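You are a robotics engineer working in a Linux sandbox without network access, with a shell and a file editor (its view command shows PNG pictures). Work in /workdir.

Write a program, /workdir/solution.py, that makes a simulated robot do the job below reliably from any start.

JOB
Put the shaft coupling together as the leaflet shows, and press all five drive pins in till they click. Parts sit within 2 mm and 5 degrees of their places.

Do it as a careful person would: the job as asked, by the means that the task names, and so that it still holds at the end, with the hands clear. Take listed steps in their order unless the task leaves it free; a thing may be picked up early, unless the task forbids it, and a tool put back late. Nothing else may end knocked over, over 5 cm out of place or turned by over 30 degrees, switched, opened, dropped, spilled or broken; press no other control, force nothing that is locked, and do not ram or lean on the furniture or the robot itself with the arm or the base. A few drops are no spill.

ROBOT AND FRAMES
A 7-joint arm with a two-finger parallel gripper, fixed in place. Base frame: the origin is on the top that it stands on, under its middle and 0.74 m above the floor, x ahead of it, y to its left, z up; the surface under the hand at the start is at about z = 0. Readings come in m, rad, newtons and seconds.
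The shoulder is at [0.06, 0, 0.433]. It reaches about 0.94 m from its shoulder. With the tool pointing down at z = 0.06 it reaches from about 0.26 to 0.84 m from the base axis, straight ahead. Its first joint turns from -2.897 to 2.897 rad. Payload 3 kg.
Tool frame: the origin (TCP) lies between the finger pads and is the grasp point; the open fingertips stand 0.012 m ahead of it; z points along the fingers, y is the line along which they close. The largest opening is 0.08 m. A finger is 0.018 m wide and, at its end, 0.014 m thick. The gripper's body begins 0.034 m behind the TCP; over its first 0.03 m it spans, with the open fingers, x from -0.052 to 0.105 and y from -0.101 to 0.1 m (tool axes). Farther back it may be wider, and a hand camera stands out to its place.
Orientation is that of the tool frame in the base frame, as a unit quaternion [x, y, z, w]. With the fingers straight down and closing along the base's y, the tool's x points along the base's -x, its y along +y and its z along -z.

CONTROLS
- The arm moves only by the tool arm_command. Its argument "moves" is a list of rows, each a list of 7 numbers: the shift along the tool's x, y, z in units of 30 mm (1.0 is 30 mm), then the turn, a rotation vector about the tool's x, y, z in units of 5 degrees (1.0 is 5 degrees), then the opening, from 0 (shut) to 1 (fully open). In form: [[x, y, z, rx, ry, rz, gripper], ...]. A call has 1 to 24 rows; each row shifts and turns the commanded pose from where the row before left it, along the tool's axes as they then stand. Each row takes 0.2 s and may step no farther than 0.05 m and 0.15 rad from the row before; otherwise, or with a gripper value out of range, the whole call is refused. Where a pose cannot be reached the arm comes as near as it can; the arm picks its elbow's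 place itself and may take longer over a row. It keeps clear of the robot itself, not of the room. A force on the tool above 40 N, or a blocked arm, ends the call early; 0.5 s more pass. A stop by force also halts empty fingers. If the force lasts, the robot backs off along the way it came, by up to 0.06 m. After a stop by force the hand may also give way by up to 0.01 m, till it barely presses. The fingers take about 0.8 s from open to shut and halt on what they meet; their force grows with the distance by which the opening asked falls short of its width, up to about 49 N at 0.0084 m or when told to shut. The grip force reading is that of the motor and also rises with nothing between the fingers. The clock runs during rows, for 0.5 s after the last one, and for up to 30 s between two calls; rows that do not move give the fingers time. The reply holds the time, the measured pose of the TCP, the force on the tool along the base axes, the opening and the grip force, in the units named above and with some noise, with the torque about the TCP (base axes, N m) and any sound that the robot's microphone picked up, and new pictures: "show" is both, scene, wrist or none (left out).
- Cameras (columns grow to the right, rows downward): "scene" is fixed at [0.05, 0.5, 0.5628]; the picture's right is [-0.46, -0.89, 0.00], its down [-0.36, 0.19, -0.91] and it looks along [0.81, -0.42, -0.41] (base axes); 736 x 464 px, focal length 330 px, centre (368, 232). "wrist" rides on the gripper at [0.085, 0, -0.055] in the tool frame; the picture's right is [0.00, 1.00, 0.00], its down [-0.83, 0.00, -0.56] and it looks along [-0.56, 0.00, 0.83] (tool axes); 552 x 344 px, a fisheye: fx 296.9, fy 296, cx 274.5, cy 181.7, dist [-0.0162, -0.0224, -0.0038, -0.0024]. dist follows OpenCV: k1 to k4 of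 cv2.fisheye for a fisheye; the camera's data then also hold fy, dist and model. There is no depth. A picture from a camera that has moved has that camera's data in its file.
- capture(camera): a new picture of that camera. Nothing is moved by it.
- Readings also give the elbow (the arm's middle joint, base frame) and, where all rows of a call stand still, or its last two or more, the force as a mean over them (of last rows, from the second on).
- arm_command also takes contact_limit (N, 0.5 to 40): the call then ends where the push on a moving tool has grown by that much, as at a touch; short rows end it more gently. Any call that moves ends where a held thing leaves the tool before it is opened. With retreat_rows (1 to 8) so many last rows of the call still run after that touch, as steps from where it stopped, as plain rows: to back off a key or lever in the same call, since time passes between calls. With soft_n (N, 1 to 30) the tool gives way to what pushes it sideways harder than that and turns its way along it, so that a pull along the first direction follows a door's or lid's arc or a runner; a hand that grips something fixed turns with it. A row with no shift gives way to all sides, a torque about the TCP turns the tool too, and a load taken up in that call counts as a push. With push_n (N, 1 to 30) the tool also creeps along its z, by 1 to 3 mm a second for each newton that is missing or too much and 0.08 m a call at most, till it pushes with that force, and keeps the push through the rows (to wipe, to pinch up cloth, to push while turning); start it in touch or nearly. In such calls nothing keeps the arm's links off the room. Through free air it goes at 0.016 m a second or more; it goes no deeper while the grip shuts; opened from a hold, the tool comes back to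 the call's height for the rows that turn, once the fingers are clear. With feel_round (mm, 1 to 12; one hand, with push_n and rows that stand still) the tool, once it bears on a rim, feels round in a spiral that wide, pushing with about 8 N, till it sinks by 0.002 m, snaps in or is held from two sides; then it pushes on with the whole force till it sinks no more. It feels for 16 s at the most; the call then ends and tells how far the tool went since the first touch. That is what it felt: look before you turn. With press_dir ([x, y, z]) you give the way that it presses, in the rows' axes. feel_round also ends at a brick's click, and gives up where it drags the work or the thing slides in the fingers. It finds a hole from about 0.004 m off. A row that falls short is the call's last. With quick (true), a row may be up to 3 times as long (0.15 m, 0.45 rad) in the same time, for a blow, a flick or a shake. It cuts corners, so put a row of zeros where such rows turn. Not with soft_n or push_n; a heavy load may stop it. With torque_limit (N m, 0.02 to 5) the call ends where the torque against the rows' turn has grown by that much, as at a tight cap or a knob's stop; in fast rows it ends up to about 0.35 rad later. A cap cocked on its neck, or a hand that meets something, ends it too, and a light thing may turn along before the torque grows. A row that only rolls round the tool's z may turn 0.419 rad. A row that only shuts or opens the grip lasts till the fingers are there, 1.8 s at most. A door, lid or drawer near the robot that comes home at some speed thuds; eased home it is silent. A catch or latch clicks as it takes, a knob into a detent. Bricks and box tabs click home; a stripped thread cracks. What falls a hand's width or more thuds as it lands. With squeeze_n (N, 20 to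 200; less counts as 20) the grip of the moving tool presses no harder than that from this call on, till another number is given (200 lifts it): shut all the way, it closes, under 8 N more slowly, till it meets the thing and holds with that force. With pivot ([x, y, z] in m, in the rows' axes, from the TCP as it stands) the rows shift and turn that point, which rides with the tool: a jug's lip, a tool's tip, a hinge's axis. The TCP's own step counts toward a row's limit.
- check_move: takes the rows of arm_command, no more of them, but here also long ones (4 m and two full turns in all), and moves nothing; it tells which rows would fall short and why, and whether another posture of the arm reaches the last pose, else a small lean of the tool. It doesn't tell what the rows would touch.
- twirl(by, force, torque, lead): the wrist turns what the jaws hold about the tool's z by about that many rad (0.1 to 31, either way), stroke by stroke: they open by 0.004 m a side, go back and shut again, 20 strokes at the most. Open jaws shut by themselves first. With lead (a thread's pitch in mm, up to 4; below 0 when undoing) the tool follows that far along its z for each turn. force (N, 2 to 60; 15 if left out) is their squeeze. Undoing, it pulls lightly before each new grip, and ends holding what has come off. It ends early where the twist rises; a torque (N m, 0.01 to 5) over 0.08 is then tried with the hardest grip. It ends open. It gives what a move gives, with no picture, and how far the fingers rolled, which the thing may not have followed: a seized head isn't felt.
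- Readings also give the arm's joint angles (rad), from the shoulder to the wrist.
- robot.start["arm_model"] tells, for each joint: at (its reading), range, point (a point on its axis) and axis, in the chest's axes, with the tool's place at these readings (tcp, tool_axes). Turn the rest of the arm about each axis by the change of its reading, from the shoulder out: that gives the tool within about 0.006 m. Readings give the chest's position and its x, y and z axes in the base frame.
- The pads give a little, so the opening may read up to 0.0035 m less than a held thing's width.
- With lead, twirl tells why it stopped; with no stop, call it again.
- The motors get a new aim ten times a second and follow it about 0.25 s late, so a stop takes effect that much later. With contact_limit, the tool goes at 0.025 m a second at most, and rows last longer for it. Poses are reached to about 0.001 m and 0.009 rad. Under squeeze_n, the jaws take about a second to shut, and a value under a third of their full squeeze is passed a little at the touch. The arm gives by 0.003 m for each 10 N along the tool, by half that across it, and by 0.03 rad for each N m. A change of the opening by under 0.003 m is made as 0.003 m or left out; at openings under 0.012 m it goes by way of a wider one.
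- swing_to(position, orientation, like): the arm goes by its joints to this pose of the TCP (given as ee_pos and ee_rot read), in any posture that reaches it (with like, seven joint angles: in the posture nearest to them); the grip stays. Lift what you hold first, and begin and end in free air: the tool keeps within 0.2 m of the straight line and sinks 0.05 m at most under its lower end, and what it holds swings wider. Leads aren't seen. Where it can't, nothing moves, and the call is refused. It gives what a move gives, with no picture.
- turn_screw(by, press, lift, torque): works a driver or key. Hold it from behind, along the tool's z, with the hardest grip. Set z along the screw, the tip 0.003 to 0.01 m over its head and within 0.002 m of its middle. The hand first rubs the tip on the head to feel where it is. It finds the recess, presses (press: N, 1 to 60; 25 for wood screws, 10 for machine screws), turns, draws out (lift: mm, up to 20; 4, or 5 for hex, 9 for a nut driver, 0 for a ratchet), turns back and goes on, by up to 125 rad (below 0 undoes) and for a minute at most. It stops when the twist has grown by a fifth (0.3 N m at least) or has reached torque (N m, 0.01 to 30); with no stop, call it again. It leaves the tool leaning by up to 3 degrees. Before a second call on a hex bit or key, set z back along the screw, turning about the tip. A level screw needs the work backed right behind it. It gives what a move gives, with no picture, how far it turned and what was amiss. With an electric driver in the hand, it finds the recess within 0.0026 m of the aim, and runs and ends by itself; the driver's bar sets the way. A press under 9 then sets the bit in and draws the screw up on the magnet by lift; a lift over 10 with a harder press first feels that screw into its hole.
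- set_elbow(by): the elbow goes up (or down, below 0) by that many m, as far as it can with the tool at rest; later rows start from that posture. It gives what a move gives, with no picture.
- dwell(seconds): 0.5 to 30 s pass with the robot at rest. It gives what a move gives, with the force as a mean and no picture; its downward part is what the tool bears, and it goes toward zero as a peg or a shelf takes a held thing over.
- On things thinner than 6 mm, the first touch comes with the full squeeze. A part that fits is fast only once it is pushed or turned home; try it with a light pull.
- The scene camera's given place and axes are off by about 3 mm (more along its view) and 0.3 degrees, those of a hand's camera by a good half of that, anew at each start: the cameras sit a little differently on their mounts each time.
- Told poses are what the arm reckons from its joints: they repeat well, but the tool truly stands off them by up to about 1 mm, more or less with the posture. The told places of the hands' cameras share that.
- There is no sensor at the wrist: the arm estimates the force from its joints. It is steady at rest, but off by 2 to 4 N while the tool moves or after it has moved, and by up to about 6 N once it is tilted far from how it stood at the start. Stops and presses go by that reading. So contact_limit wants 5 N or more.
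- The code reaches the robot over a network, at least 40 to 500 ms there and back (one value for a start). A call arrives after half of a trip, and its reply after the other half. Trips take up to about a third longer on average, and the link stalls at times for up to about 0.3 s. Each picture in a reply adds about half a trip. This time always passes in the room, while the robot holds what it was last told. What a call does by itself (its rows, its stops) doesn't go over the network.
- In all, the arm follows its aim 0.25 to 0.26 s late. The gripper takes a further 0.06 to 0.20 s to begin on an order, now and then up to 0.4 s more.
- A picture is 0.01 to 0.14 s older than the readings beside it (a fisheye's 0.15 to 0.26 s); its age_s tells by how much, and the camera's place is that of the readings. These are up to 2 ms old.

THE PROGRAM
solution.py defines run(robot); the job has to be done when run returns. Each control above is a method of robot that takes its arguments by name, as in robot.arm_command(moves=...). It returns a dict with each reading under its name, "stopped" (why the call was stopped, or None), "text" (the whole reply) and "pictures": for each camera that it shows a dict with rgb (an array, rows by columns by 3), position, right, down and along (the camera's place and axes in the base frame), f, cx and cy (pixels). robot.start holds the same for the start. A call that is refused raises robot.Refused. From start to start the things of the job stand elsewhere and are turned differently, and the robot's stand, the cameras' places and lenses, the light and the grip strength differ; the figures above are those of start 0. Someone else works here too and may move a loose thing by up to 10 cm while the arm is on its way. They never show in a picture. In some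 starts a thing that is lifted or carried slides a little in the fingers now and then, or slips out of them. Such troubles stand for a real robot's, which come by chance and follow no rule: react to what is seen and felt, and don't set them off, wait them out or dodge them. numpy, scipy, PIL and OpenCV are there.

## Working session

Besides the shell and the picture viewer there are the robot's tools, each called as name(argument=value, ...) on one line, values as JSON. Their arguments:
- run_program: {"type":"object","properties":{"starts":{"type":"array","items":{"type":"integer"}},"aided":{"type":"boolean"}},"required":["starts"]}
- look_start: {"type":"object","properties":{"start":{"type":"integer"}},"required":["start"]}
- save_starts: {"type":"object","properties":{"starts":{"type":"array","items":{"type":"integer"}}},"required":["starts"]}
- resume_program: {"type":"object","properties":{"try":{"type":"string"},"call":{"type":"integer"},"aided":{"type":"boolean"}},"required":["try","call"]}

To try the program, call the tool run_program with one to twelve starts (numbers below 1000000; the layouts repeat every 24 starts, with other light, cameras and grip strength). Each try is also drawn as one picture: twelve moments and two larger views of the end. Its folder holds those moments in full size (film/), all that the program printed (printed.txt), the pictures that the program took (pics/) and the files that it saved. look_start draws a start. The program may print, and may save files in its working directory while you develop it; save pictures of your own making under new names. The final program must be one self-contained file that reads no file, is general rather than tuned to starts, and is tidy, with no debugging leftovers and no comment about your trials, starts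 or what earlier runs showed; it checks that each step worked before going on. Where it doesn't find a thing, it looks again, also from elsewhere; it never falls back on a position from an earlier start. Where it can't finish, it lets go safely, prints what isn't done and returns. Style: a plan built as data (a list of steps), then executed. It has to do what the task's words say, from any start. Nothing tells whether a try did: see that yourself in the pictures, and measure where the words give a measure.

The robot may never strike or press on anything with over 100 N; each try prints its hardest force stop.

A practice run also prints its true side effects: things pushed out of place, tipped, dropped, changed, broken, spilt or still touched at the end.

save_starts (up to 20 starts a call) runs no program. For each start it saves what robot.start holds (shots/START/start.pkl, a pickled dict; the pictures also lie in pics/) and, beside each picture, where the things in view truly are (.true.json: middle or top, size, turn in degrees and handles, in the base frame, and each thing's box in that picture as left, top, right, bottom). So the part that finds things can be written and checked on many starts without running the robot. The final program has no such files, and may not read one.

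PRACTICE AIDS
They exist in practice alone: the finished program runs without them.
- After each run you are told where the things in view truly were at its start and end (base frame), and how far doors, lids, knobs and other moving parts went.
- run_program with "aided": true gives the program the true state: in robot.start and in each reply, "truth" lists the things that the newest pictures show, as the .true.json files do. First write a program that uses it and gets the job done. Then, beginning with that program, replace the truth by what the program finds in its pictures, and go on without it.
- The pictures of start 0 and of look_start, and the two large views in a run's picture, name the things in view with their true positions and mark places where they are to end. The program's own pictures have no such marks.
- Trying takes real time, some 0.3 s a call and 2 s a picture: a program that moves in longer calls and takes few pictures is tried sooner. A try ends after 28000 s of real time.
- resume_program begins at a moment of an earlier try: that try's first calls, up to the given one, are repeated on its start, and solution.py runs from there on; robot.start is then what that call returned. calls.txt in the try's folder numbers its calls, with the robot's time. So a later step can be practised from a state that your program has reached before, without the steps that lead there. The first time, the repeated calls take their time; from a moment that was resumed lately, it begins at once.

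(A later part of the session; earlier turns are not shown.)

```bash
cd /workdir; ls; wc -l src/*.py dev/*.py; cat src/70_job.py
```

```text
build.sh
dev
pics
runs
shots
solution.py
src
start0
   210 src/10_shapes.py
   102 src/20_view.py
   127 src/30_fit.py
   208 src/40_find.py
   151 src/50_arm.py
   390 src/60_plan.py
   451 src/70_job.py
    39 dev/base.py
    25 dev/cam.py
    60 dev/common.py
    73 dev/debug.py
    18 dev/kin.py
     4 dev/load.py
    12 dev/mk_maps.py
    23 dev/summ.py
    35 dev/t_find.py
    24 dev/t_fit.py
    11 dev/t_grip.py
    24 dev/t_plan.py
    16 dev/t_why.py
    39 dev/tune.py
    21 dev/x.py
  2063 total


# ---------------------------------------------------------------------------------------------
# The job
# ---------------------------------------------------------------------------------------------

SURVEY_HEIGHT = 0.33
SURVEY_ROUNDS = [   # azimuth (degrees), reach and lean (degrees); the second round only if something is missing
    [(-40, 0.62, 24), (0, 0.62, 24), (40, 0.62, 24), (80, 0.62, 24), (90, 0.32, 34), (30, 0.32, 34), (-30, 0.32, 34)],
    [(-85, 0.40, 24), (-70, 0.66, 10), (-20, 0.68, 5), (20, 0.68, 5), (60, 0.68, 5), (110, 0.66, 10), (125, 0.42, 24)],
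]
PROBES = [  # sideways offsets to try, per look at the hole
    np.vstack([np.zeros((1, 3)), ring(0.0014, 0, 4)]),
    np.vstack([np.zeros((1, 3)), ring(0.0020, 0, 4, 45 * DEG), ring(0.0030, 0, 4)]),
]
TOUCH_N, INSERT_N, PRESS_N = 12, 10, 33
FOUND = 0.4     # least share of a thing's outline that has to show where it is expected


class Job:
    def __init__(self, robot):
        self.arm, self.bench = Arm(robot), Bench()
        self.planner = Planner(self.bench, self.arm)
        self.wood, self.mount_error = None, np.zeros(6)
        self.steel = None
        self.held = self.grip = None
        self.pressed = []
        self.surveys, self.shots = 0, []

    # --- Getting about -----------------------------------------------------------------------

    def travel(self, end):
        """Swing to a posture, in stretches short enough to stay on the way that was checked."""
        load = None if self.held is None else load_spheres(self.held, self.grip)
        for via in self.planner.way(end, load, self.held):
            start = self.arm.joints
            stretches = int(np.abs(via - start)[:6].max() / 1.0) + 1
            for joints in np.linspace(start, via, stretches + 1)[1:]:
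                self.arm.swing(self.planner.kinematics.forward(joints[None])[0][0], joints)

    def hover(self, stance):
        self.travel(stance.joints)
        self.require_reached(stance, stance.hover, 0.006)

    def require_reached(self, stance, pose, tolerance):
        distance, angle = gap(self.arm.tool, pose)
        if distance > tolerance or angle > 4 * DEG:
            self.planner.barred.append(stance.work)
            raise Setback(f"the arm stays {distance * 1000:.0f} mm short of a pose")

    def lower(self, pose, heights):
        """Come down on a pose in stages, each of which corrects the sideways error of the one before."""
        for height in heights:
            self.arm.glide(shift(z=height) @ pose, contact_limit=TOUCH_N)

    def withdraw(self, lift):
        start = self.arm.tool
        self.arm.glide(shift(z=lift) @ start, stride=0.008)
        self.arm.glide(hovering(start, lift))

    # --- Looking -----------------------------------------------------------------------------

    def view(self):
        picture = self.arm.picture()
        if self.held is not None:
            self.held.pose = self.arm.tool @ inverse(self.grip.pose)
        return View(picture, self.arm.tool, self.arm.opening, self.wood, self.mount_error)

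    def survey(self):
        """Map the bench from high up, each time from slightly different places."""
        self.arm.set_jaws(FULL_OPENING)
        if not self.surveys:
            self.arm.glide(shift(z=max(SURVEY_HEIGHT + 0.01 - self.arm.tool[2, 3], 0)) @ self.arm.tool)
        swerve, self.shots = (0, 12, -12)[self.surveys % 3], []
        self.surveys += 1
        for stations in SURVEY_ROUNDS:
            for azimuth, reach, lean in stations:
                tool = (shift(0.06) @ turn(2, (azimuth + swerve) * DEG) @ spot(reach, 0, np.pi, SURVEY_HEIGHT)
                        @ pointing(lean * DEG))[None]
                joints, cost = self.planner.postures(tool, tool)
                if cost[0] < np.inf:
                    self.travel(joints[0])
                    self.shots.append((self.arm.picture(), self.arm.tool, self.arm.opening))
            self.wood = wood_colour([shot[0] for shot in self.shots])
            self.read_map()
            if self.steel and all(len(self.bench.all(kind)) >= h.count for kind, h in HANDLING.items()):
                return
        if self.steel is None:
            raise Setback("the steel half isn't in sight")

    def read_map(self):
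        bench, search = self.bench, Search([View(*shot, self.wood, self.mount_error) for shot in self.shots])
        bench.inland = bench_map(search)
        bench.things = bench.riders(self.steel) if self.steel else []

        def find(pattern, most=1):
            return [pose for _, pose in search.find(pattern, most, lambda at: map_lookup(bench.inland, at) > 0.02)]

        bench.leaflet = next(iter(find(PATTERNS["leaflet"])), None)
        for pose in find(PATTERNS["alloy"].raised(COLLAR_TOP) if bench.all("alloy") else PATTERNS["steel"]):
            if self.steel is None:
                self.steel = Thing("steel", shift(*pose[:2, 3]))
                bench.things.append(self.steel)
            bench.relocate(self.steel, shift(*(pose - self.steel.pose)[:2, 3]) @ self.steel.pose)
        for thing in bench.things:
            search.blank(apply(thing.pose, thing.shape.skin()), 2)
        for name in ("alloy", "block", "plug", "bush", "pin", "lying plug", "lying bush"):
            kind = PATTERNS[name].kind
            missing = (HANDLING[kind].count if kind in HANDLING else 1) - len(bench.all(kind))
            bench.things += [Thing(kind, pose) for pose in find(PATTERNS[name], missing)] if missing else []
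        bench.posts = np.zeros((0, 3))
        posts = clutter(search, bench.inland)
        bench.posts = posts[bench.distance(posts * [1, 1, 0] + 0.03 * UP) > 0.012]

    def look_down_on(self, thing, count):
        """Close views of a thing from as many different sides."""
        self.arm.set_jaws(FULL_OPENING)
        top = shift(*thing.pose[:2, 3], max(rider.pose[2, 3] + rider.shape.length for rider in self.bench.riders(thing)))
        rated = []
        for tilt in np.array([0, 17, 34, -15]) * DEG:
            works = top @ SPINS @ pointing(tilt) @ shift(z=HOVER - 0.085)
            sight = apply(works @ shift(z=-HOVER), np.linspace([0.085, 0, -0.055], [0.02, 0, 0.05], 6))
            stances = self.planner.stances(works[self.bench.distance(sight).min(1) > 0.02], 0.0, FULL_OPENING)
            rated += [(stance.cost + 2 * abs(tilt), stance) for stance in stances]
        if not rated:
            raise Setback(f"no way to look at the {thing.kind} half")
        views = []

        def rating(option):
            apart = min((gap(option[1].hover, view.tool)[1] for view in views), default=0.0)
            return option[0] - 2 * min(apart, 1.9) + 0.03 * np.abs(option[1].joints - self.arm.joints).sum()

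        for _ in range(count):
            self.hover(min(rated, key=rating)[1])
            views.append(self.view())
        return views

    def fit_level(self, thing, views, reach, twist):
        """The pose of a thing that rests as before, but may be shifted by reach and turned by twist."""
        twist *= thing.lying or thing.kind in ("steel", "alloy", "block")
        pose, support = fit(thing, views, self.bench.but(thing), [reach / 2, reach / 2, 0.0005, 0, 0, twist / 2],
                            search=[reach, reach, 0, 0, 0, twist])
        if support < FOUND:
            raise Setback(f"the {thing.kind} isn't where it was")
        return pose

    def fit_half(self, half, views):
        """Measure a coupling half whose turn isn't known."""
        self.bench.relocate(half, half.pose @ turn(2, bolt_circle_turn(half, views)))
        self.bench.relocate(half, self.fit_level(half, views, 0.012, 8 * DEG))

    def turn_to_keyway(self, half, views):
        angle = keyway(half, views)
        if angle is None:
            raise Setback(f"the keyway of the {half.kind} half doesn't show clearly")
        half.pose = half.pose @ turn(2, angle)

    def study_steel(self):
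        """Measure the steel half from three sides, which also tells how the camera sits on its mount."""
        steel = self.steel
        views = self.look_down_on(steel, 3)
        self.fit_half(steel, views[:1])
        seen_at = np.concatenate([self.fit_level(steel, [view], 0.012, 3 * DEG)[:2, 3] for view in views])
        rows = np.vstack([np.hstack([np.eye(2), -view.tool[:2, :2]]) for view in views])
        x, y, *error = np.linalg.solve(rows.T @ rows + np.diag([0, 0, 0.05, 0.05]), rows.T @ seen_at)
        steel.pose = spot(x, y, steel.yaw)
        self.mount_error[:2] += error
        for view in views:
            view.remount(self.mount_error)
        steel.pose, support = fit(steel, views, self.bench.but(steel), [0.005, 0.005, 0, 0, 0, 2 * DEG],
                                  mount_error=self.mount_error)
        if support < FOUND:
            self.mount_error[:] = 0
            raise Setback("the pictures of the steel half don't agree")
        self.turn_to_keyway(steel, views)
        measured = steel.pose
        self.read_map()
        steel.pose = measured

    def locate(self, thing, view):
        """Measure a thing that is about to be picked up."""
        if thing.slot is not None:
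            thing.pose = self.fit_seated(thing, view)
            return
        search = Search([view])
        for other in self.bench.but(thing):
            search.blank(apply(other.pose, other.shape.skin()))
        lying = thing.lying and thing.kind != "pin"
        level = max(thing.pose[2, 3] - thing.lying * thing.shape.lying_z, 0.0)
        pattern = PATTERNS["lying " * int(lying) + thing.kind].raised(level if level > 0.008 else 0.0)
        finds = search.find(pattern, 2, lambda at: np.linalg.norm(at - thing.middle[:2], axis=1) < 0.12)
        if not finds:
            raise Setback(f"the {thing.kind} isn't where it was")
        pose = min((pose for _, pose in finds), key=lambda pose: gap(pose, thing.pose)[0])
        thing.pose = pose if thing.lying else spot(*pose[:2, 3], thing.yaw, pose[2, 3])
        thing.pose = self.fit_level(thing, [view], 0.006, 8 * DEG)

    def fit_seated(self, thing, view):
        """The pose of a thing that should be in its slot, where it may lean or stand proud."""
        lean = {"pin": 4, "alloy": 1}.get(thing.kind, 2) * DEG
        twist = 3 * DEG * (thing.kind == "alloy")
        pose, support = fit(thing, [view], self.bench.but(thing), [0.001, 0.001, 0.003, lean, lean, twist],
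                            search=[0.002, 0.002, 0.008, 0, 0, twist])
        if support < FOUND:
            raise Setback(f"the {thing.kind} doesn't show in its place")
        return pose

    def measure_grip(self, view):
        """Allow for how the held part really sits between the pads, in case it has slid."""
        thing, axes = self.held, view.tool[:3, :3]
        twist = 2 * DEG * (thing.kind == "alloy")
        steady = fit(thing, [view], [], [0.0007, 0.0004, 0.001, 0, 0.7 * DEG, twist], axes)
        slid = fit(thing, [view], [], [0.004, 0.0004, 0.004, 0, 5 * DEG, twist], axes,
                   search=[0.008, 0, 0.008, 0, 15 * DEG, twist])
        thing.pose, support = slid if slid[1] > steady[1] + 0.2 else steady
        if support < FOUND:
            raise Setback(f"the {thing.kind} doesn't show between the fingers")
        self.grip.pose = inverse(thing.pose) @ view.tool

    # --- Handling ----------------------------------------------------------------------------

    def require_held(self):
        if not -0.004 < self.arm.opening - self.grip.width < 0.003:
            raise Setback(f"the {self.held.kind} isn't between the fingers")

    def pick(self, transfer):
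        """Pick the thing up; False if things turn out to lie otherwise, which calls for a new plan."""
        thing, grip = transfer.thing, transfer.grip
        self.arm.set_jaws(grip.opening)
        self.hover(transfer.pick)
        view = self.view()
        self.locate(thing, view)
        work = thing.pose @ grip.pose
        for other in self.bench.but(thing):
            if other.slot is None and distance_to(other.shape, apply(inverse(other.pose), [work[:3, 3]]))[0] < 0.05:
                with suppress(Setback):
                    self.bench.relocate(other, self.fit_level(other, [view], 0.004, 2 * DEG))
        distance, angle = gap(work, transfer.pick.work)
        if distance > 0.005 or angle > 8 * DEG or self.bench.room(work, finger_spheres(grip.opening), thing)[0] < -0.0015:
            return False
        self.lower(work, (max(transfer.pick.lift, 0.02), 0.005, 0.0))
        self.require_reached(transfer.pick, work, 0.003)
        miss = inverse(work) @ self.arm.tool
        self.arm.set_jaws(0.0)
        self.held, self.grip = thing, replace(grip, pose=grip.pose @ shift(miss[0, 3], 0, miss[2, 3]))
        thing.slot, thing.done = None, False
        self.require_held()
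        self.withdraw(transfer.pick.lift)
        return True

    def insert(self, work, way_in, offsets):
        """Lead the held part into its slot, trying beside the aim if it lands on the rim."""
        self.lower(work, [way_in + 0.011])
        for offset in apply(turn(2, heading(work[:3, 1])), offsets):
            aim = shift(*offset) @ work
            self.arm.glide(shift(z=way_in + 0.006) @ aim, stride=0.005)
            self.lower(aim, [way_in + 0.0025])
            self.arm.move(aim, stride=0.0015, contact_limit=INSERT_N)
            self.require_held()
            if self.arm.tool[2, 3] - aim[2, 3] < 0.0025:
                return True
            self.arm.glide(shift(z=0.004) @ self.arm.tool, stride=0.004)
        self.arm.glide(shift(z=way_in + FREE_LIFT) @ work)
        return False

    def mate(self, stance, slot, spin):
        """Measure both the held part and its host, and bring them together."""
        aside = HANDLING[self.held.kind].aside
        for look, offsets in enumerate(PROBES):
            if aside or look:
                self.arm.glide(hovering(stance.work, stance.lift, aside))
            view = self.view()
            self.require_held()
            self.measure_grip(view)
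            self.bench.relocate(slot.host, self.fit_level(slot.host, [view], 0.007, 4 * DEG))
            if self.insert(release_pose(slot, spin, self.grip), entry(slot, self.grip), offsets):
                return
        raise Setback(f"the {self.held.kind} doesn't go in")

    def place(self, stance, slot, spin):
        self.hover(stance)
        if slot.host is None:
            self.lower(stance.work, [stance.lift])
            self.arm.move(shift(z=0.0007) @ stance.work, stride=0.002, contact_limit=INSERT_N)
            self.require_held()
        else:
            self.mate(stance, slot, spin)
        self.arm.set_jaws(self.grip.width + 0.010)
        self.held.pose, self.held.slot = slot.pose @ spin, slot if slot.host else None
        self.held = None
        self.withdraw(stance.lift)

    def push_down(self, thing, seat, overshoots, limit):
        """Push a thing into its seat with the shut fingertips; returns how proud it stays and what was heard."""
        self.arm.set_jaws(0.0)
        top, lift = shift(*seat[:3, 3] + thing.shape.length * UP), thing.pose[2, 3] - seat[2, 3] + 0.008
        rated = [(stance.cost + 3 * abs(tilt), stance) for tilt in np.array([0, 12, -12, 25]) * DEG
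                 for stance in self.planner.stances(
                     top @ SPINS @ pointing(tilt) @ shift(0.009 * np.sign(tilt), 0, -0.012), lift, 0.0, thing)]
        if not rated:
            raise Setback(f"no way to reach the top of the {thing.kind}")
        stance = min(rated, key=lambda pair: pair[0] + 0.05 * np.abs(pair[1].joints - self.arm.joints).sum())[1]
        self.hover(stance)
        self.bench.relocate(thing.host, self.fit_level(thing.host, [self.view()], 0.004, 3 * DEG))
        self.lower(stance.work, (lift, lift - 0.004))
        goal, clicked = stance.work, False
        for overshoot in overshoots:
            stopped = self.arm.move(shift(z=-overshoot) @ goal, stride=0.002, contact_limit=limit)
            goal, clicked = self.arm.tool, clicked or "snap" in self.arm.reading["text"]
            if stopped or clicked:
                break
        proud = goal[2, 3] - stance.work[2, 3]
        self.withdraw(lift)
        return proud, clicked

    # --- Steps -------------------------------------------------------------------------------

    def open_slots(self, kind):
        if kind == "bush":
            slots = [Slot(shift(x, y, POCKET_FLOOR), self.steel, hole, STEEL_TOP - POCKET_FLOOR)
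                     for hole, (x, y) in enumerate(BOLT_CIRCLE)]
        elif kind == "pin":
            slots = [Slot(shift(x, y, PIN_LOOSE), self.bench.all("alloy")[0], hole, FLANGE - PIN_LOOSE)
                     for hole, (x, y) in enumerate(BOLT_CIRCLE)]
        else:
            slots = [Slot(shift(z=STEEL_TOP - SPIGOT if kind == "plug" else COLLAR_TOP), self.steel, 0, SPIGOT)]
        taken = [thing.slot.hole for thing in self.bench.all(kind) if thing.done]
        return [slot for slot in slots if slot.hole not in taken]

    def hardest_first(self, slots):
        """Pin holes in the order of filling: those that a leaning hand reaches well stay free the longest."""
        pin = Thing("pin", laid_down("pin"))
        rated = self.planner.places(pin, standing_grips(pin)[0][1], slots)
        return sorted(slots, key=lambda slot: -min((s.cost for s, at, _ in rated if at is slot), default=np.inf))

    def seat(self, kind, count):
        """Bring parts of this kind into their places until so many are there."""
        for _ in range(10):
            waiting = [thing for thing in self.bench.all(kind) if not thing.done]
            if len(self.bench.all(kind)) - len(waiting) >= count:
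                return
            if not waiting:
                raise Setback(f"no {kind} in sight")
            goals, halfway = self.open_slots(kind), []
            if kind == "pin":
                waiting = [pin for pin in waiting if pin.slot] or waiting
                goal, *halfway = self.hardest_first(goals)
                goals = [goal]
            if kind == "alloy" and waiting[0].slot is None:
                views = self.look_down_on(waiting[0], 1)
                self.fit_half(waiting[0], views)
                self.turn_to_keyway(waiting[0], views)
            transfer = self.planner.next_transfer(waiting, goals, halfway)
            if transfer is None:
                raise Setback(f"no way to take a {kind} to its place")
            if self.pick(transfer):
                self.place(transfer.place, transfer.slot, transfer.spin)
                if transfer.slot in goals:
                    self.check_seat(transfer.thing)
        raise Setback(f"the {kind} doesn't get to its place")

    def check_seat(self, thing):
        pose = self.fit_seated(thing, self.view())
        distance, angle = gap(pose, thing.pose)
        twist = abs(wrap(heading(pose[:3, 0]) - thing.yaw))
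        if thing.kind == "alloy":
            thing.done = distance < 0.002 and twist < 1.2 * DEG
            thing.pose = pose if not thing.done else spot(*pose[:2, 3], heading(pose[:3, 0]), thing.pose[2, 3])
        else:
            thing.done = True

    def press(self, count):
        """Press pins home until so many have clicked."""
        while len(self.pressed) < count:
            self.seat("pin", len(self.pressed) + 1)
            pin = next(pin for pin in self.bench.all("pin") if pin.done and pin not in self.pressed)
            home = shift(z=PIN_HOME - PIN_LOOSE) @ pin.slot.pose
            proud, clicked = self.push_down(pin, home, (0.003, 0.002, 0.002, 0.002, 0.002), PRESS_N)
            if not clicked or proud > 0.002:
                raise Setback("the pin doesn't click home")
            pin.pose = shift(z=PIN_HOME - PIN_LOOSE) @ pin.slot.pose
            self.pressed.append(pin)

    def move_clear(self):
        self.look_down_on(self.steel, 1)

    # --- When a step fails -------------------------------------------------------------------

    def let_go(self):
        """Set down whatever is held on a free spot, and get the hand off the work."""
        if self.held is not None:
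            try:
                self.require_held()
            except Setback:
                self.arm.set_jaws(self.grip.opening)
                self.held = None
        self.arm.move(shift(z=0.03) @ self.arm.tool, stride=0.008)
        if self.held is not None:
            thing = self.held
            thing.pose = self.arm.tool @ inverse(self.grip.pose)
            rated = []
            for lying in (False, True):
                if thing.kind != ("alloy" if lying else "pin"):
                    slots = self.planner.stopovers(thing, lying)
                    rated += self.planner.places(thing, self.grip, slots)[:1] if slots else []
            if not rated:
                raise Setback(f"no place to set the {thing.kind} down")
            self.place(*min(rated, key=lambda option: option[0].cost))

    def recover(self):
        self.let_go()
        self.survey()
        top = (self.bench.all("alloy") and self.bench.all("alloy")[0].slot and self.bench.all("alloy")[0]) or self.steel
        self.fit_half(top, self.look_down_on(top, 1))


@dataclass
class Step:
    words: str
    action: callable
    arguments: tuple = ()


PLAN = [
    Step("map the bench", Job.survey),
    Step("measure the steel half and its keyway", Job.study_steel),
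    *[Step(f"put bush {n} into a pocket", Job.seat, ("bush", n)) for n in range(1, 6)],
    Step("put the plug into the bore", Job.seat, ("plug", 1)),
    Step("put the alloy half on, keyway over keyway", Job.seat, ("alloy", 1)),
    *[step for n in range(1, 6) for step in (Step(f"set pin {n} into its hole", Job.seat, ("pin", n)),
                                             Step(f"press pin {n} till it clicks", Job.press, (n,)))],
    Step("move clear", Job.move_clear),
]
ATTEMPTS = 5


def run(robot):
    job = Job(robot)
    for index, step in enumerate(PLAN):
        for attempt in range(ATTEMPTS):
            try:
                if attempt:
                    job.recover()
                step.action(job, *step.arguments)
                break
            except Setback as setback:
                print(f"{step.words}: {setback}")
        else:
            print("Not done: " + "; ".join(step.words for step in PLAN[index:]))
            return
    print("The coupling is assembled and all five pins have clicked.")
```

```bash
cd /workdir; cat src/10_shapes.py src/20_view.py src/30_fit.py
```

```text
"""Assembles the pin-and-bush shaft coupling in the order of its leaflet.

The wrist camera maps the bench and then measures every part, and the hole it goes into, by
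fitting the part's outline to the edges in a close picture. A small planner chooses grips and arm
postures that keep clear of everything on the map. Pins lie flat, so they are picked with the hand
leaning one way and set into a hole with it leaning the other way. Units: metres, radians, newtons.
"""
from contextlib import suppress
from dataclasses import dataclass, field, replace
from itertools import product

import cv2
import numpy as np
from scipy.spatial.transform import Rotation

DEG = np.pi / 180
UP = np.array([0.0, 0.0, 1.0])


class Setback(Exception):
    """A step didn't work out; it may be tried again after a new look."""


# ---------------------------------------------------------------------------------------------
# Poses (4 x 4 matrices, or stacks of them)
# ---------------------------------------------------------------------------------------------

def shift(x=0.0, y=0.0, z=0.0):
    x, y, z = np.broadcast_arrays(x, y, z)
    pose = np.tile(np.eye(4), x.shape + (1, 1))
    pose[..., :3, 3] = np.stack([x, y, z], -1)
    return pose


def turn(axis, angle):
    """Rotation about the x (0), y (1) or z (2) axis."""
    angle = np.asarray(angle, float)
    pose = np.tile(np.eye(4), angle.shape + (1, 1))
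    i, j = (axis + 1) % 3, (axis + 2) % 3
    pose[..., i, i] = pose[..., j, j] = np.cos(angle)
    pose[..., j, i], pose[..., i, j] = np.sin(angle), -np.sin(angle)
    return pose


def spot(x, y, yaw, z=0.0):
    return shift(x, y, z) @ turn(2, yaw)


def apply(pose, points):
    return np.asarray(points) @ np.swapaxes(pose[..., :3, :3], -1, -2) + pose[..., None, :3, 3]


def inverse(pose):
    return np.linalg.inv(pose)


def nudge(pose, change, about):
    """The pose, turned about a point by change[3:] and then shifted by change[:3]."""
    motion = np.eye(4)
    motion[:3, :3] = Rotation.from_rotvec(change[3:]).as_matrix()
    motion[:3, 3] = about + change[:3] - motion[:3, :3] @ about
    return motion @ pose


def heading(vector):
    return np.arctan2(vector[..., 1], vector[..., 0])


def wrap(angle, period=2 * np.pi):
    return (angle + period / 2) % period - period / 2


def ring(radius, z, count, phase=0.0, centre=(0.0, 0.0)):
    angle = phase + np.arange(count) * 2 * np.pi / count
    return np.stack([centre[0] + radius * np.cos(angle), centre[1] + radius * np.sin(angle),
                     np.full(count, z)], -1)


def lattice(xs, ys, zs):
    return np.array(list(product(xs, ys, zs)), float)


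# ---------------------------------------------------------------------------------------------
# Shapes. A part's origin is the middle of its lower end (a pin's tip) and z runs along its axis.
# The x axis of a coupling half points at its keyway.
# ---------------------------------------------------------------------------------------------

@dataclass
class Shape:
    drums: list = field(default_factory=list)   # stacked cylinders: (radius, from z, to z, chamfers)
    boxes: list = field(default_factory=list)   # (low corner, high corner)
    holes: list = field(default_factory=list)   # mouths: (x, y, z, radius, +1 facing up or -1 down)
    slope: float = 0.0                          # of the axis, when the part lies on the bench
    lying_z: float = 0.0                        # height of the origin then

    @property
    def length(self):
        return self.drums[-1][2] if self.drums else self.boxes[0][1][2]

    def skin(self):
        """Points that span the shape."""
        rings = [ring(r, z, 16) for r, z0, z1, _ in self.drums for z in (z0, z1)]
        return np.vstack(rings + [lattice(*np.linspace(low, high, 5).T) for low, high in self.boxes])


BOLT_CIRCLE = ring(0.040, 0.0, 5)[:, :2]
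BLOCK_HOLES = np.stack([np.arange(-2, 3) * 0.052, np.zeros(5)], -1)
STEEL_TOP, POCKET_FLOOR, COLLAR_TOP, SPIGOT, FLANGE, BLOCK_TOP = 0.046, 0.030, 0.050, 0.018, 0.012, 0.026
LEAFLET_HALF_WIDTH, LEAFLET_HEIGHT, LEAFLET_RUN, LEAFLET_DEPTH = 0.21, 0.265, 0.150, 0.193

SHAPES = {
    "steel": Shape(drums=[(0.030, 0.0, 0.0265, (0.0, 0.0)), (0.0559, 0.0265, STEEL_TOP, (0.0003, 0.0003))],
                   holes=[(0, 0, STEEL_TOP, 0.0142, 1)] + [(x, y, STEEL_TOP, 0.01125, 1) for x, y in BOLT_CIRCLE]),
    "alloy": Shape(drums=[(0.0559, 0.0, FLANGE, (0.0007, 0.0007)), (0.0231, FLANGE, 0.038, (0.0, 0.0007))],
                   holes=[(0, 0, 0.038, 0.0142, 1)] + [(x, y, FLANGE, 0.0067, 1) for x, y in BOLT_CIRCLE]),
    "plug": Shape(drums=[(0.014, 0.0, 0.018, (0.0013, 0.0)), (0.0208, 0.018, 0.022, (0.0003, 0.0003)),
                         (0.014, 0.022, 0.040, (0.0, 0.0013))], slope=0.38, lying_z=0.0125),
    "bush": Shape(drums=[(0.0109, 0.0, 0.0196, (0.0017, 0.0017))],
                  holes=[(0, 0, 0.0196, 0.0061, 1), (0, 0, 0.0, 0.0061, -1)], lying_z=0.011),
    "pin": Shape(drums=[(0.0058, 0.0, 0.032, (0.0015, 0.0)), (0.0088, 0.032, 0.043, (0.0006, 0.0007))],
                 slope=0.098, lying_z=0.0057),
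    "block": Shape(boxes=[((-0.136, -0.032, 0.0), (0.136, 0.032, BLOCK_TOP))],
                   holes=[(x, y, BLOCK_TOP, 0.0065, 1) for x, y in BLOCK_HOLES]),
}
STAND = Shape(boxes=[((-0.19, -0.145, 0.068), (0.152, 0.222, 0.10))])
LEAFLET_SKIN = np.array([[x, y * LEAFLET_HALF_WIDTH, z] for y in np.linspace(-1, 1, 9) for x, z in
                         [(0, 0), (LEAFLET_RUN / 2, LEAFLET_HEIGHT / 2), (LEAFLET_RUN, LEAFLET_HEIGHT),
                          (LEAFLET_DEPTH, 0)]])


def laid_down(kind):
    """Pose of a lying part in the frame of its spot: its middle over the origin, its top end towards +x."""
    shape = SHAPES[kind]
    return shift(-shape.length / 2 * np.cos(shape.slope), 0, shape.lying_z) @ turn(1, np.pi / 2 - shape.slope)


@dataclass(eq=False)
class Thing:
    kind: str
    pose: np.ndarray
    slot: "Slot" = None     # what it sits in; None on the bare bench
    done: bool = False

    @property
    def host(self):
        return self.slot.host if self.slot else None

    @property
    def shape(self):
        return SHAPES[self.kind]

    @property
    def middle(self):
        return self.pose[:3, 3] + self.pose[:3, 2] * self.shape.length / 2

    @property
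    def lying(self):
        return self.pose[2, 2] < 0.7

    @property
    def yaw(self):
        return heading(self.pose[:3, 2 if self.lying else 0])


def shadowed(shape, eye, points, grow):
    """Which points the shape hides from the eye (all in the shape's frame)."""
    rays = points - eye
    rays = np.where(np.abs(rays) < 1e-9, 1e-9, rays)
    hidden = np.zeros(len(points), bool)
    for radius, z0, z1, chamfers in shape.drums:
        slim = grow - (max(chamfers) if grow < 0 else 0)
        a, b = (rays[:, :2] ** 2).sum(1), rays[:, :2] @ eye[:2]
        root = b * b - a * (eye[:2] @ eye[:2] - (radius + slim) ** 2)
        span = np.sqrt(np.maximum(root, 0))
        ends = np.sort(np.stack([z0 - grow - eye[2], z1 + grow - eye[2]])[:, None] / rays[:, 2], 0)
        enter, leave = np.maximum((-b - span) / a, ends[0]), np.minimum((-b + span) / a, ends[1])
        hidden |= (root > 0) & (np.maximum(enter, 0) < np.minimum(leave, 1))
    for low, high in shape.boxes:
        ends = np.sort(np.stack([np.array(low) - grow - eye, np.array(high) + grow - eye])[:, None] / rays, 0)
        hidden |= np.maximum(ends[0].max(1), 0) < np.minimum(ends[1].min(1), 1)
    return hidden


def outline(shape, eye):
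    """Points and tangents of the silhouette and the holes' mouths, seen from the eye (shape's frame)."""
    points, tangents = [], []

    def add_rim(radius, z, centre, wanted):
        count = int(np.clip(radius * 4000, 28, 120))
        rim, outward = ring(radius, z, count, centre=centre), ring(1.0, 0.0, count)
        keep = wanted(((eye - rim) * outward).sum(1), eye[2] - z)
        points.append(rim[keep])
        tangents.append(np.cross(UP, outward[keep]))

    for radius, z0, z1, chamfers in shape.drums:
        for z, sign, chamfer in ((z0, -1, chamfers[0]), (z1, 1, chamfers[1])):
            if chamfer:
                add_rim(radius - chamfer, z, (0, 0), lambda out, up: sign * up * (out + sign * up) < 0)
                add_rim(radius, z - sign * chamfer, (0, 0), lambda out, up: out * (out + sign * up) < 0)
        distance = np.hypot(*eye[:2])
        if distance > radius * 1.3:
            heights = np.arange(z0 + 0.002, z1 - 0.0015, 0.0015)
            for angle in heading(eye) + np.array([-1, 1]) * np.arccos(radius / distance):
                points.append(lattice([radius * np.cos(angle)], [radius * np.sin(angle)], heights).reshape(-1, 3))
                tangents.append(np.tile(UP, (len(heights), 1)))
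    for x, y, z, radius, facing in shape.holes:
        add_rim(radius, z, (x, y), lambda out, up: np.full(len(out), facing * up > 0.012))
    points, tangents = np.vstack(points), np.vstack(tangents)
    seen = ~shadowed(shape, eye, points, -0.0002)
    return points[seen], tangents[seen]


# ---------------------------------------------------------------------------------------------
# Pictures
# ---------------------------------------------------------------------------------------------

def log_colour(rgb):
    """Redness, yellowness and brightness, as logarithms: exposure and colour cast only offset them."""
    red, green, blue = np.moveaxis(np.log(cv2.GaussianBlur(rgb.astype(np.float32), (0, 0), 1.0) + 3), -1, 0)
    return np.stack([red - green, green - blue, green], -1)


def wood_colour(pictures):
    """The bench top's redness and yellowness: the commonest warm colour."""
    colours = np.vstack([log_colour(p["rgb"])[::3, ::3, :2].reshape(-1, 2) for p in pictures])
    warm = colours[(colours[:, 0] > 0.05) & (colours[:, 1] > 0.25)]
    return np.median(warm if len(warm) else colours, 0)


def ramp(values, off, on):
    return np.clip((values - off) / (on - off), 0, 1).astype(np.float32)


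def sample(image, pixels):
    """The image's values at any array of pixel positions."""
    flat = np.asarray(pixels, np.float32).reshape(-1, 2)
    padded = np.zeros((-(-max(len(flat), 1) // 512) * 512, 2), np.float32)
    padded[:len(flat)] = flat
    values = cv2.remap(image, padded.reshape(-1, 512, 2), None, cv2.INTER_LINEAR)
    return values.reshape((-1,) + image.shape[2:])[:len(flat)].reshape(pixels.shape[:-1] + image.shape[2:])


class View:
    """A wrist picture with its camera model and its pixels sorted into colour classes."""

    def __init__(self, picture, tool, opening, wood, mount_error):
        self.tool, self.rgb = tool, picture["rgb"]
        left, _, right = np.linalg.svd(np.array([picture["right"], picture["down"], picture["along"]]).T)
        self.told = shift(*picture["position"])
        self.told[:3, :3] = left @ right
        self.focal = np.array([picture["f"], picture.get("fy", picture["f"])])
        self.centre = np.array([picture["cx"], picture["cy"]])
        self.bend = np.append(np.array(picture["dist"])[::-1], 1.0)
        self.remount(mount_error)

        red, yellow, bright = np.moveaxis(log_colour(self.rgb) - np.append(wood, 0), -1, 0)
        woody = ramp(np.abs(red), 0.13, 0.08) * ramp(np.abs(yellow), 0.24, 0.15)
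        bright = bright - np.median(bright[woody > 0.5] if (woody > 0.5).mean() > 0.02 else bright)
        grey, dark = ramp(yellow, -0.15, -0.28), ramp(bright, -0.40, -0.70)
        self.brightness = bright.astype(np.float32)
        self.classes = {
            "wood": woody * ramp(bright, -1.0, -0.7),
            "grey": grey,
            "pale": grey * ramp(bright, -0.15, 0.05),
            "dull": grey * ramp(bright, 0.20, 0.0),
            "black": dark * ramp(yellow, 0.02, -0.12) * ramp(red, 0.12, 0.02),
            "bore": dark * ramp(yellow, -0.18, -0.06),
            "orange": ramp(red, 0.07, 0.15) * ramp(yellow, 0.0, 0.08),
            "brass": ramp(yellow, 0.12, 0.22) * ramp(red - 0.3 * yellow, 0.13, 0.07),
        }
        mix = np.array([[0.4, 1.0, 0.5], [0.5, -1.0, 0.5], [0.1, 0.0, -1.0]], np.float32)
        self.contrast = self.rgb.astype(np.float32) @ mix / np.float32(np.median(self.rgb[..., 1]) + 10)

        rows, columns = np.indices(bright.shape)
        self.pixels = np.stack([columns, rows], -1).astype(float)
        self.clear = (np.linalg.norm((self.pixels - self.centre) / self.focal, axis=-1) < 0.97).astype(np.float32)
        self.clear[:2] = self.clear[-2:] = self.clear[:, :2] = self.clear[:, -2:] = 0
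        for side in (-1, 1):
            for xs, ys, zs in (((-0.0095, 0.0095), (-0.0005, 0.0145), (-0.011, 0.012)),
                               ((-0.011, 0.012), (0.004, 0.029), (-0.045, -0.009))):
                self.cover(self.clear, apply(tool, lattice(xs, side * (opening / 2 + np.array(ys)), zs)), 2)

    def remount(self, mount_error):
        """Allow for the way the camera sits on its mount (a shift and a turn, in the tool's axes)."""
        told = inverse(self.tool) @ self.told
        self.pose = self.tool @ nudge(told, mount_error, told[:3, 3])
        self.eye = self.pose[:3, 3]

    def project(self, points):
        local = (points - self.eye) @ self.pose[:3, :3]
        aside = np.hypot(local[..., 0], local[..., 1]) + 1e-12
        angle = np.arctan2(aside, local[..., 2])
        scale = angle * np.polyval(self.bend, np.minimum(angle, 1.1) ** 2) / aside
        return local[..., :2] * scale[..., None] * self.focal + self.centre

    def on_plane(self, pixels, z):
        """Where the pixels' rays meet the level plane at height z."""
        offset = (pixels - self.centre) / self.focal
        bent = np.linalg.norm(offset, axis=-1, keepdims=True) + 1e-12
        angle = bent
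        for _ in range(6):
            angle = bent / np.polyval(self.bend, np.minimum(angle, 1.1) ** 2)
        rays = np.concatenate([offset * np.sin(angle) / bent, np.cos(angle)], -1) @ self.pose[:3, :3].T
        return self.eye + rays * (z - self.eye[2]) / np.minimum(rays[..., 2:], -1e-3)

    def cover(self, mask, points, margin):
        """Blank, in the mask, the patch that these points span."""
        ahead = (points - self.eye) @ self.pose[:3, 2] > 0
        if ahead.sum() >= 3:
            hull = cv2.convexHull(np.round(self.project(points[ahead])).astype(np.int32))
            cv2.fillConvexPoly(mask, hull, 0)
            cv2.polylines(mask, [hull], True, 0, 2 * margin)


# ---------------------------------------------------------------------------------------------
# Fine measurement: fitting a thing's outline to the edges in close pictures
# ---------------------------------------------------------------------------------------------

EDGE_STEP = 0.5     # pixels between samples across an edge
EDGE_FLOOR = 0.035  # contrast per pixel below which there is no edge
MOUNT_DOUBT = np.array([0.003] * 3 + [0.2 * DEG] * 3)


class Edges:
    """A thing's visible outline in one view, with the picture's edge strength across it."""

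    def __init__(self, view, thing, others, reach):
        local, tangents = outline(thing.shape, apply(inverse(thing.pose), [view.eye])[0])
        points, tangents = apply(thing.pose, local), tangents @ thing.pose[:3, :3].T
        seen = sample(view.clear, view.project(points)) > 0.99
        for other in others:
            back = inverse(other.pose)
            grow = -0.0005 if other is thing.host else 0.0007
            seen &= ~shadowed(other.shape, apply(back, [view.eye])[0], apply(back, points), grow)
        self.points, tangents = points[seen], tangents[seen]
        self.pixels = view.project(self.points)
        along = view.project(self.points + 1e-4 * tangents) - self.pixels
        along /= np.linalg.norm(along, axis=1, keepdims=True) + 1e-12
        across = along[:, ::-1] * [1, -1]
        # Pixels by which the outline moves across itself, per metre that a point moves.
        self.gain = np.stack([((view.project(self.points + 1e-5 * axis) - self.pixels) * across).sum(1) / 1e-5
                              for axis in np.eye(3)], -1)
        self.offsets = np.arange(-reach, reach + 0.01, EDGE_STEP)
        steps = np.arange(-reach - 1, reach + 1.01, EDGE_STEP)
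        line = self.pixels[:, None] + steps[:, None] * across[:, None]
        profile = sum(sample(view.contrast, line + side * along[:, None]) for side in (-1.5, -0.5, 0.5, 1.5)) / 4
        slope = (profile[:, 4:] - profile[:, :-4] + profile[:, 3:-1] - profile[:, 1:-3]) / 3
        self.strength = np.linalg.norm(slope, axis=-1)

    def jacobian(self, about, axes):
        """Pixels of motion across the outline per shift along, and turn about, the given axes."""
        return np.hstack([self.gain @ axes, np.cross(self.points - about, self.gain) @ axes])

    def nearest(self, spread):
        """Offset of the likeliest edge from each outline point, and how much to trust it."""
        power, rows = self.strength, np.arange(len(self.points))
        peak = (power[:, 1:-1] >= power[:, :-2]) & (power[:, 1:-1] > power[:, 2:])
        merit = peak * power[:, 1:-1] * np.exp(-0.5 * (self.offsets[1:-1] / spread) ** 2)
        best = merit.argmax(1) + 1
        before, top, after = power[rows, best - 1], power[rows, best], power[rows, best + 1]
        fraction = np.clip(0.5 * (after - before) / np.maximum(2 * top - before - after, 1e-9), -0.5, 0.5)
        return self.offsets[best] + EDGE_STEP * fraction, peak.any(1) * ramp(top, EDGE_FLOOR, 3 * EDGE_FLOOR)


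def vote(thing, view, others, axes, search):
    """The pose, within the search ranges, at which most of the outline lies on edges."""
    distance = np.linalg.norm(thing.middle - view.eye)
    reach = int(np.clip(1.5 * view.focal[0] * np.max(search[:3]) / distance, 6, 36))
    edges = Edges(view, thing, others, reach)
    if len(edges.points) < 12:
        return thing.pose
    jacobian = edges.jacobian(thing.middle, axes)
    counts = np.clip(search * np.sqrt((jacobian ** 2).mean(0)) / 1.2, 0, 9).round().astype(int)
    changes = np.array(list(product(*[np.linspace(-s, s, 2 * n + 1) if n else [0.0] for s, n in zip(search, counts)])))
    index = np.clip(np.round((changes @ jacobian.T + reach) / EDGE_STEP).astype(int), 0, len(edges.offsets) - 1)
    merit = np.sqrt(np.minimum(edges.strength, 0.3))[np.arange(len(edges.points)), index].mean(1)
    best = changes[np.argmax(merit * (1 - 0.03 * ((changes / np.maximum(search, 1e-9)) ** 2).sum(1)))]
    return nudge(thing.pose, np.append(axes @ best[:3], axes @ best[3:]), thing.middle)


def fit(thing, views, others, doubt, axes=np.eye(3), search=None, mount_error=None):
    """Fit a copy of the thing to the views. Returns its pose and the share of its outline that was found.

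    doubt is how far the pose may be off (standard deviations of shifts along and turns about the
    axes). With mount_error, that array is fitted too, in place.
    """
    trial = Thing(thing.kind, thing.pose, thing.slot)
    if search is not None:
        trial.pose = vote(trial, views[0], others, axes, np.array(search))
    doubt = np.maximum(np.append(doubt, np.zeros(6) if mount_error is None else MOUNT_DOUBT), 1e-7)
    support = 0.0
    for spread in (3.0, 2.5, 2.0, 1.5, 1.2, 1.2, 1.2) if mount_error is None else np.linspace(4, 1.2, 10):
        rows, offsets, trust = [], [], []
        for view in views:
            edges = Edges(view, trial, others, int(2 * spread + 1))
            offset, weight = edges.nearest(spread)
            rows.append(np.hstack([edges.jacobian(trial.middle, axes), -edges.jacobian(view.eye, view.tool[:3, :3])]))
            offsets.append(offset)
            trust.append(weight)
        rows, offsets, trust = np.vstack(rows) * doubt, np.concatenate(offsets), np.concatenate(trust)
        if len(offsets) < 12:
            return thing.pose, 0.0
        support = float(np.mean((trust > 0) & (np.abs(offsets) < 1.3)))
        turned = Rotation.from_matrix(trial.pose[:3, :3] @ thing.pose[:3, :3].T).as_rotvec()
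        drift = np.concatenate([(trial.middle - thing.middle) @ axes, turned @ axes,
                                np.zeros(6) if mount_error is None else mount_error]) / doubt
        drift[doubt <= 1e-7] = 0
        step = np.zeros(12)
        for _ in range(4):
            weight = trust / (1 + ((offsets - rows @ step) / (0.5 * spread)) ** 2) / 1.5 ** 2
            step = np.linalg.solve((rows.T * weight) @ rows + np.eye(12), (rows.T * weight) @ offsets - drift)
        step *= doubt
        trial.pose = nudge(trial.pose, np.append(axes @ step[:3], axes @ step[3:6]), trial.middle)
        if mount_error is not None:
            mount_error += step[6:]
            for view in views:
                view.remount(mount_error)
    return trial.pose, support


def bolt_circle_turn(thing, views):
    """By how much, within a tenth of a turn, a coupling half's holes are turned from where they are thought."""
    top, total = thing.shape.holes[-1][2], 0j
    for view in views:
        face, circle = (view.project(apply(thing.pose, ring(radius, top, 180))) for radius in (0.054, 0.040))
        plain = np.median(sample(view.contrast, face), 0)
        unlike = np.linalg.norm(sample(view.contrast, circle) - plain, axis=1)
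        seen = sample(view.clear, circle)
        total += (seen * (unlike - np.average(unlike, weights=seen + 1e-6)) * np.exp(5j * np.arange(180) * 2 * DEG)).sum()
    return np.angle(total) / 5


def keyway(thing, views):
    """The turn from a coupling half's x axis to its keyway, a dark notch in the bore; None if in doubt."""
    top, turns = thing.shape.holes[0][2], np.arange(5) * 72 * DEG
    notches = apply(thing.pose @ turn(2, turns), lattice([0.0156, 0.0162, 0.0168], [-0.002, 0, 0.002], [top]))
    shades = np.mean([sample(view.brightness, view.project(notches)).mean(1) for view in views], 0)
    darkest, next_darkest = np.sort(shades)[:2]
    return turns[shades.argmin()] if next_darkest - darkest > 0.2 else None
```

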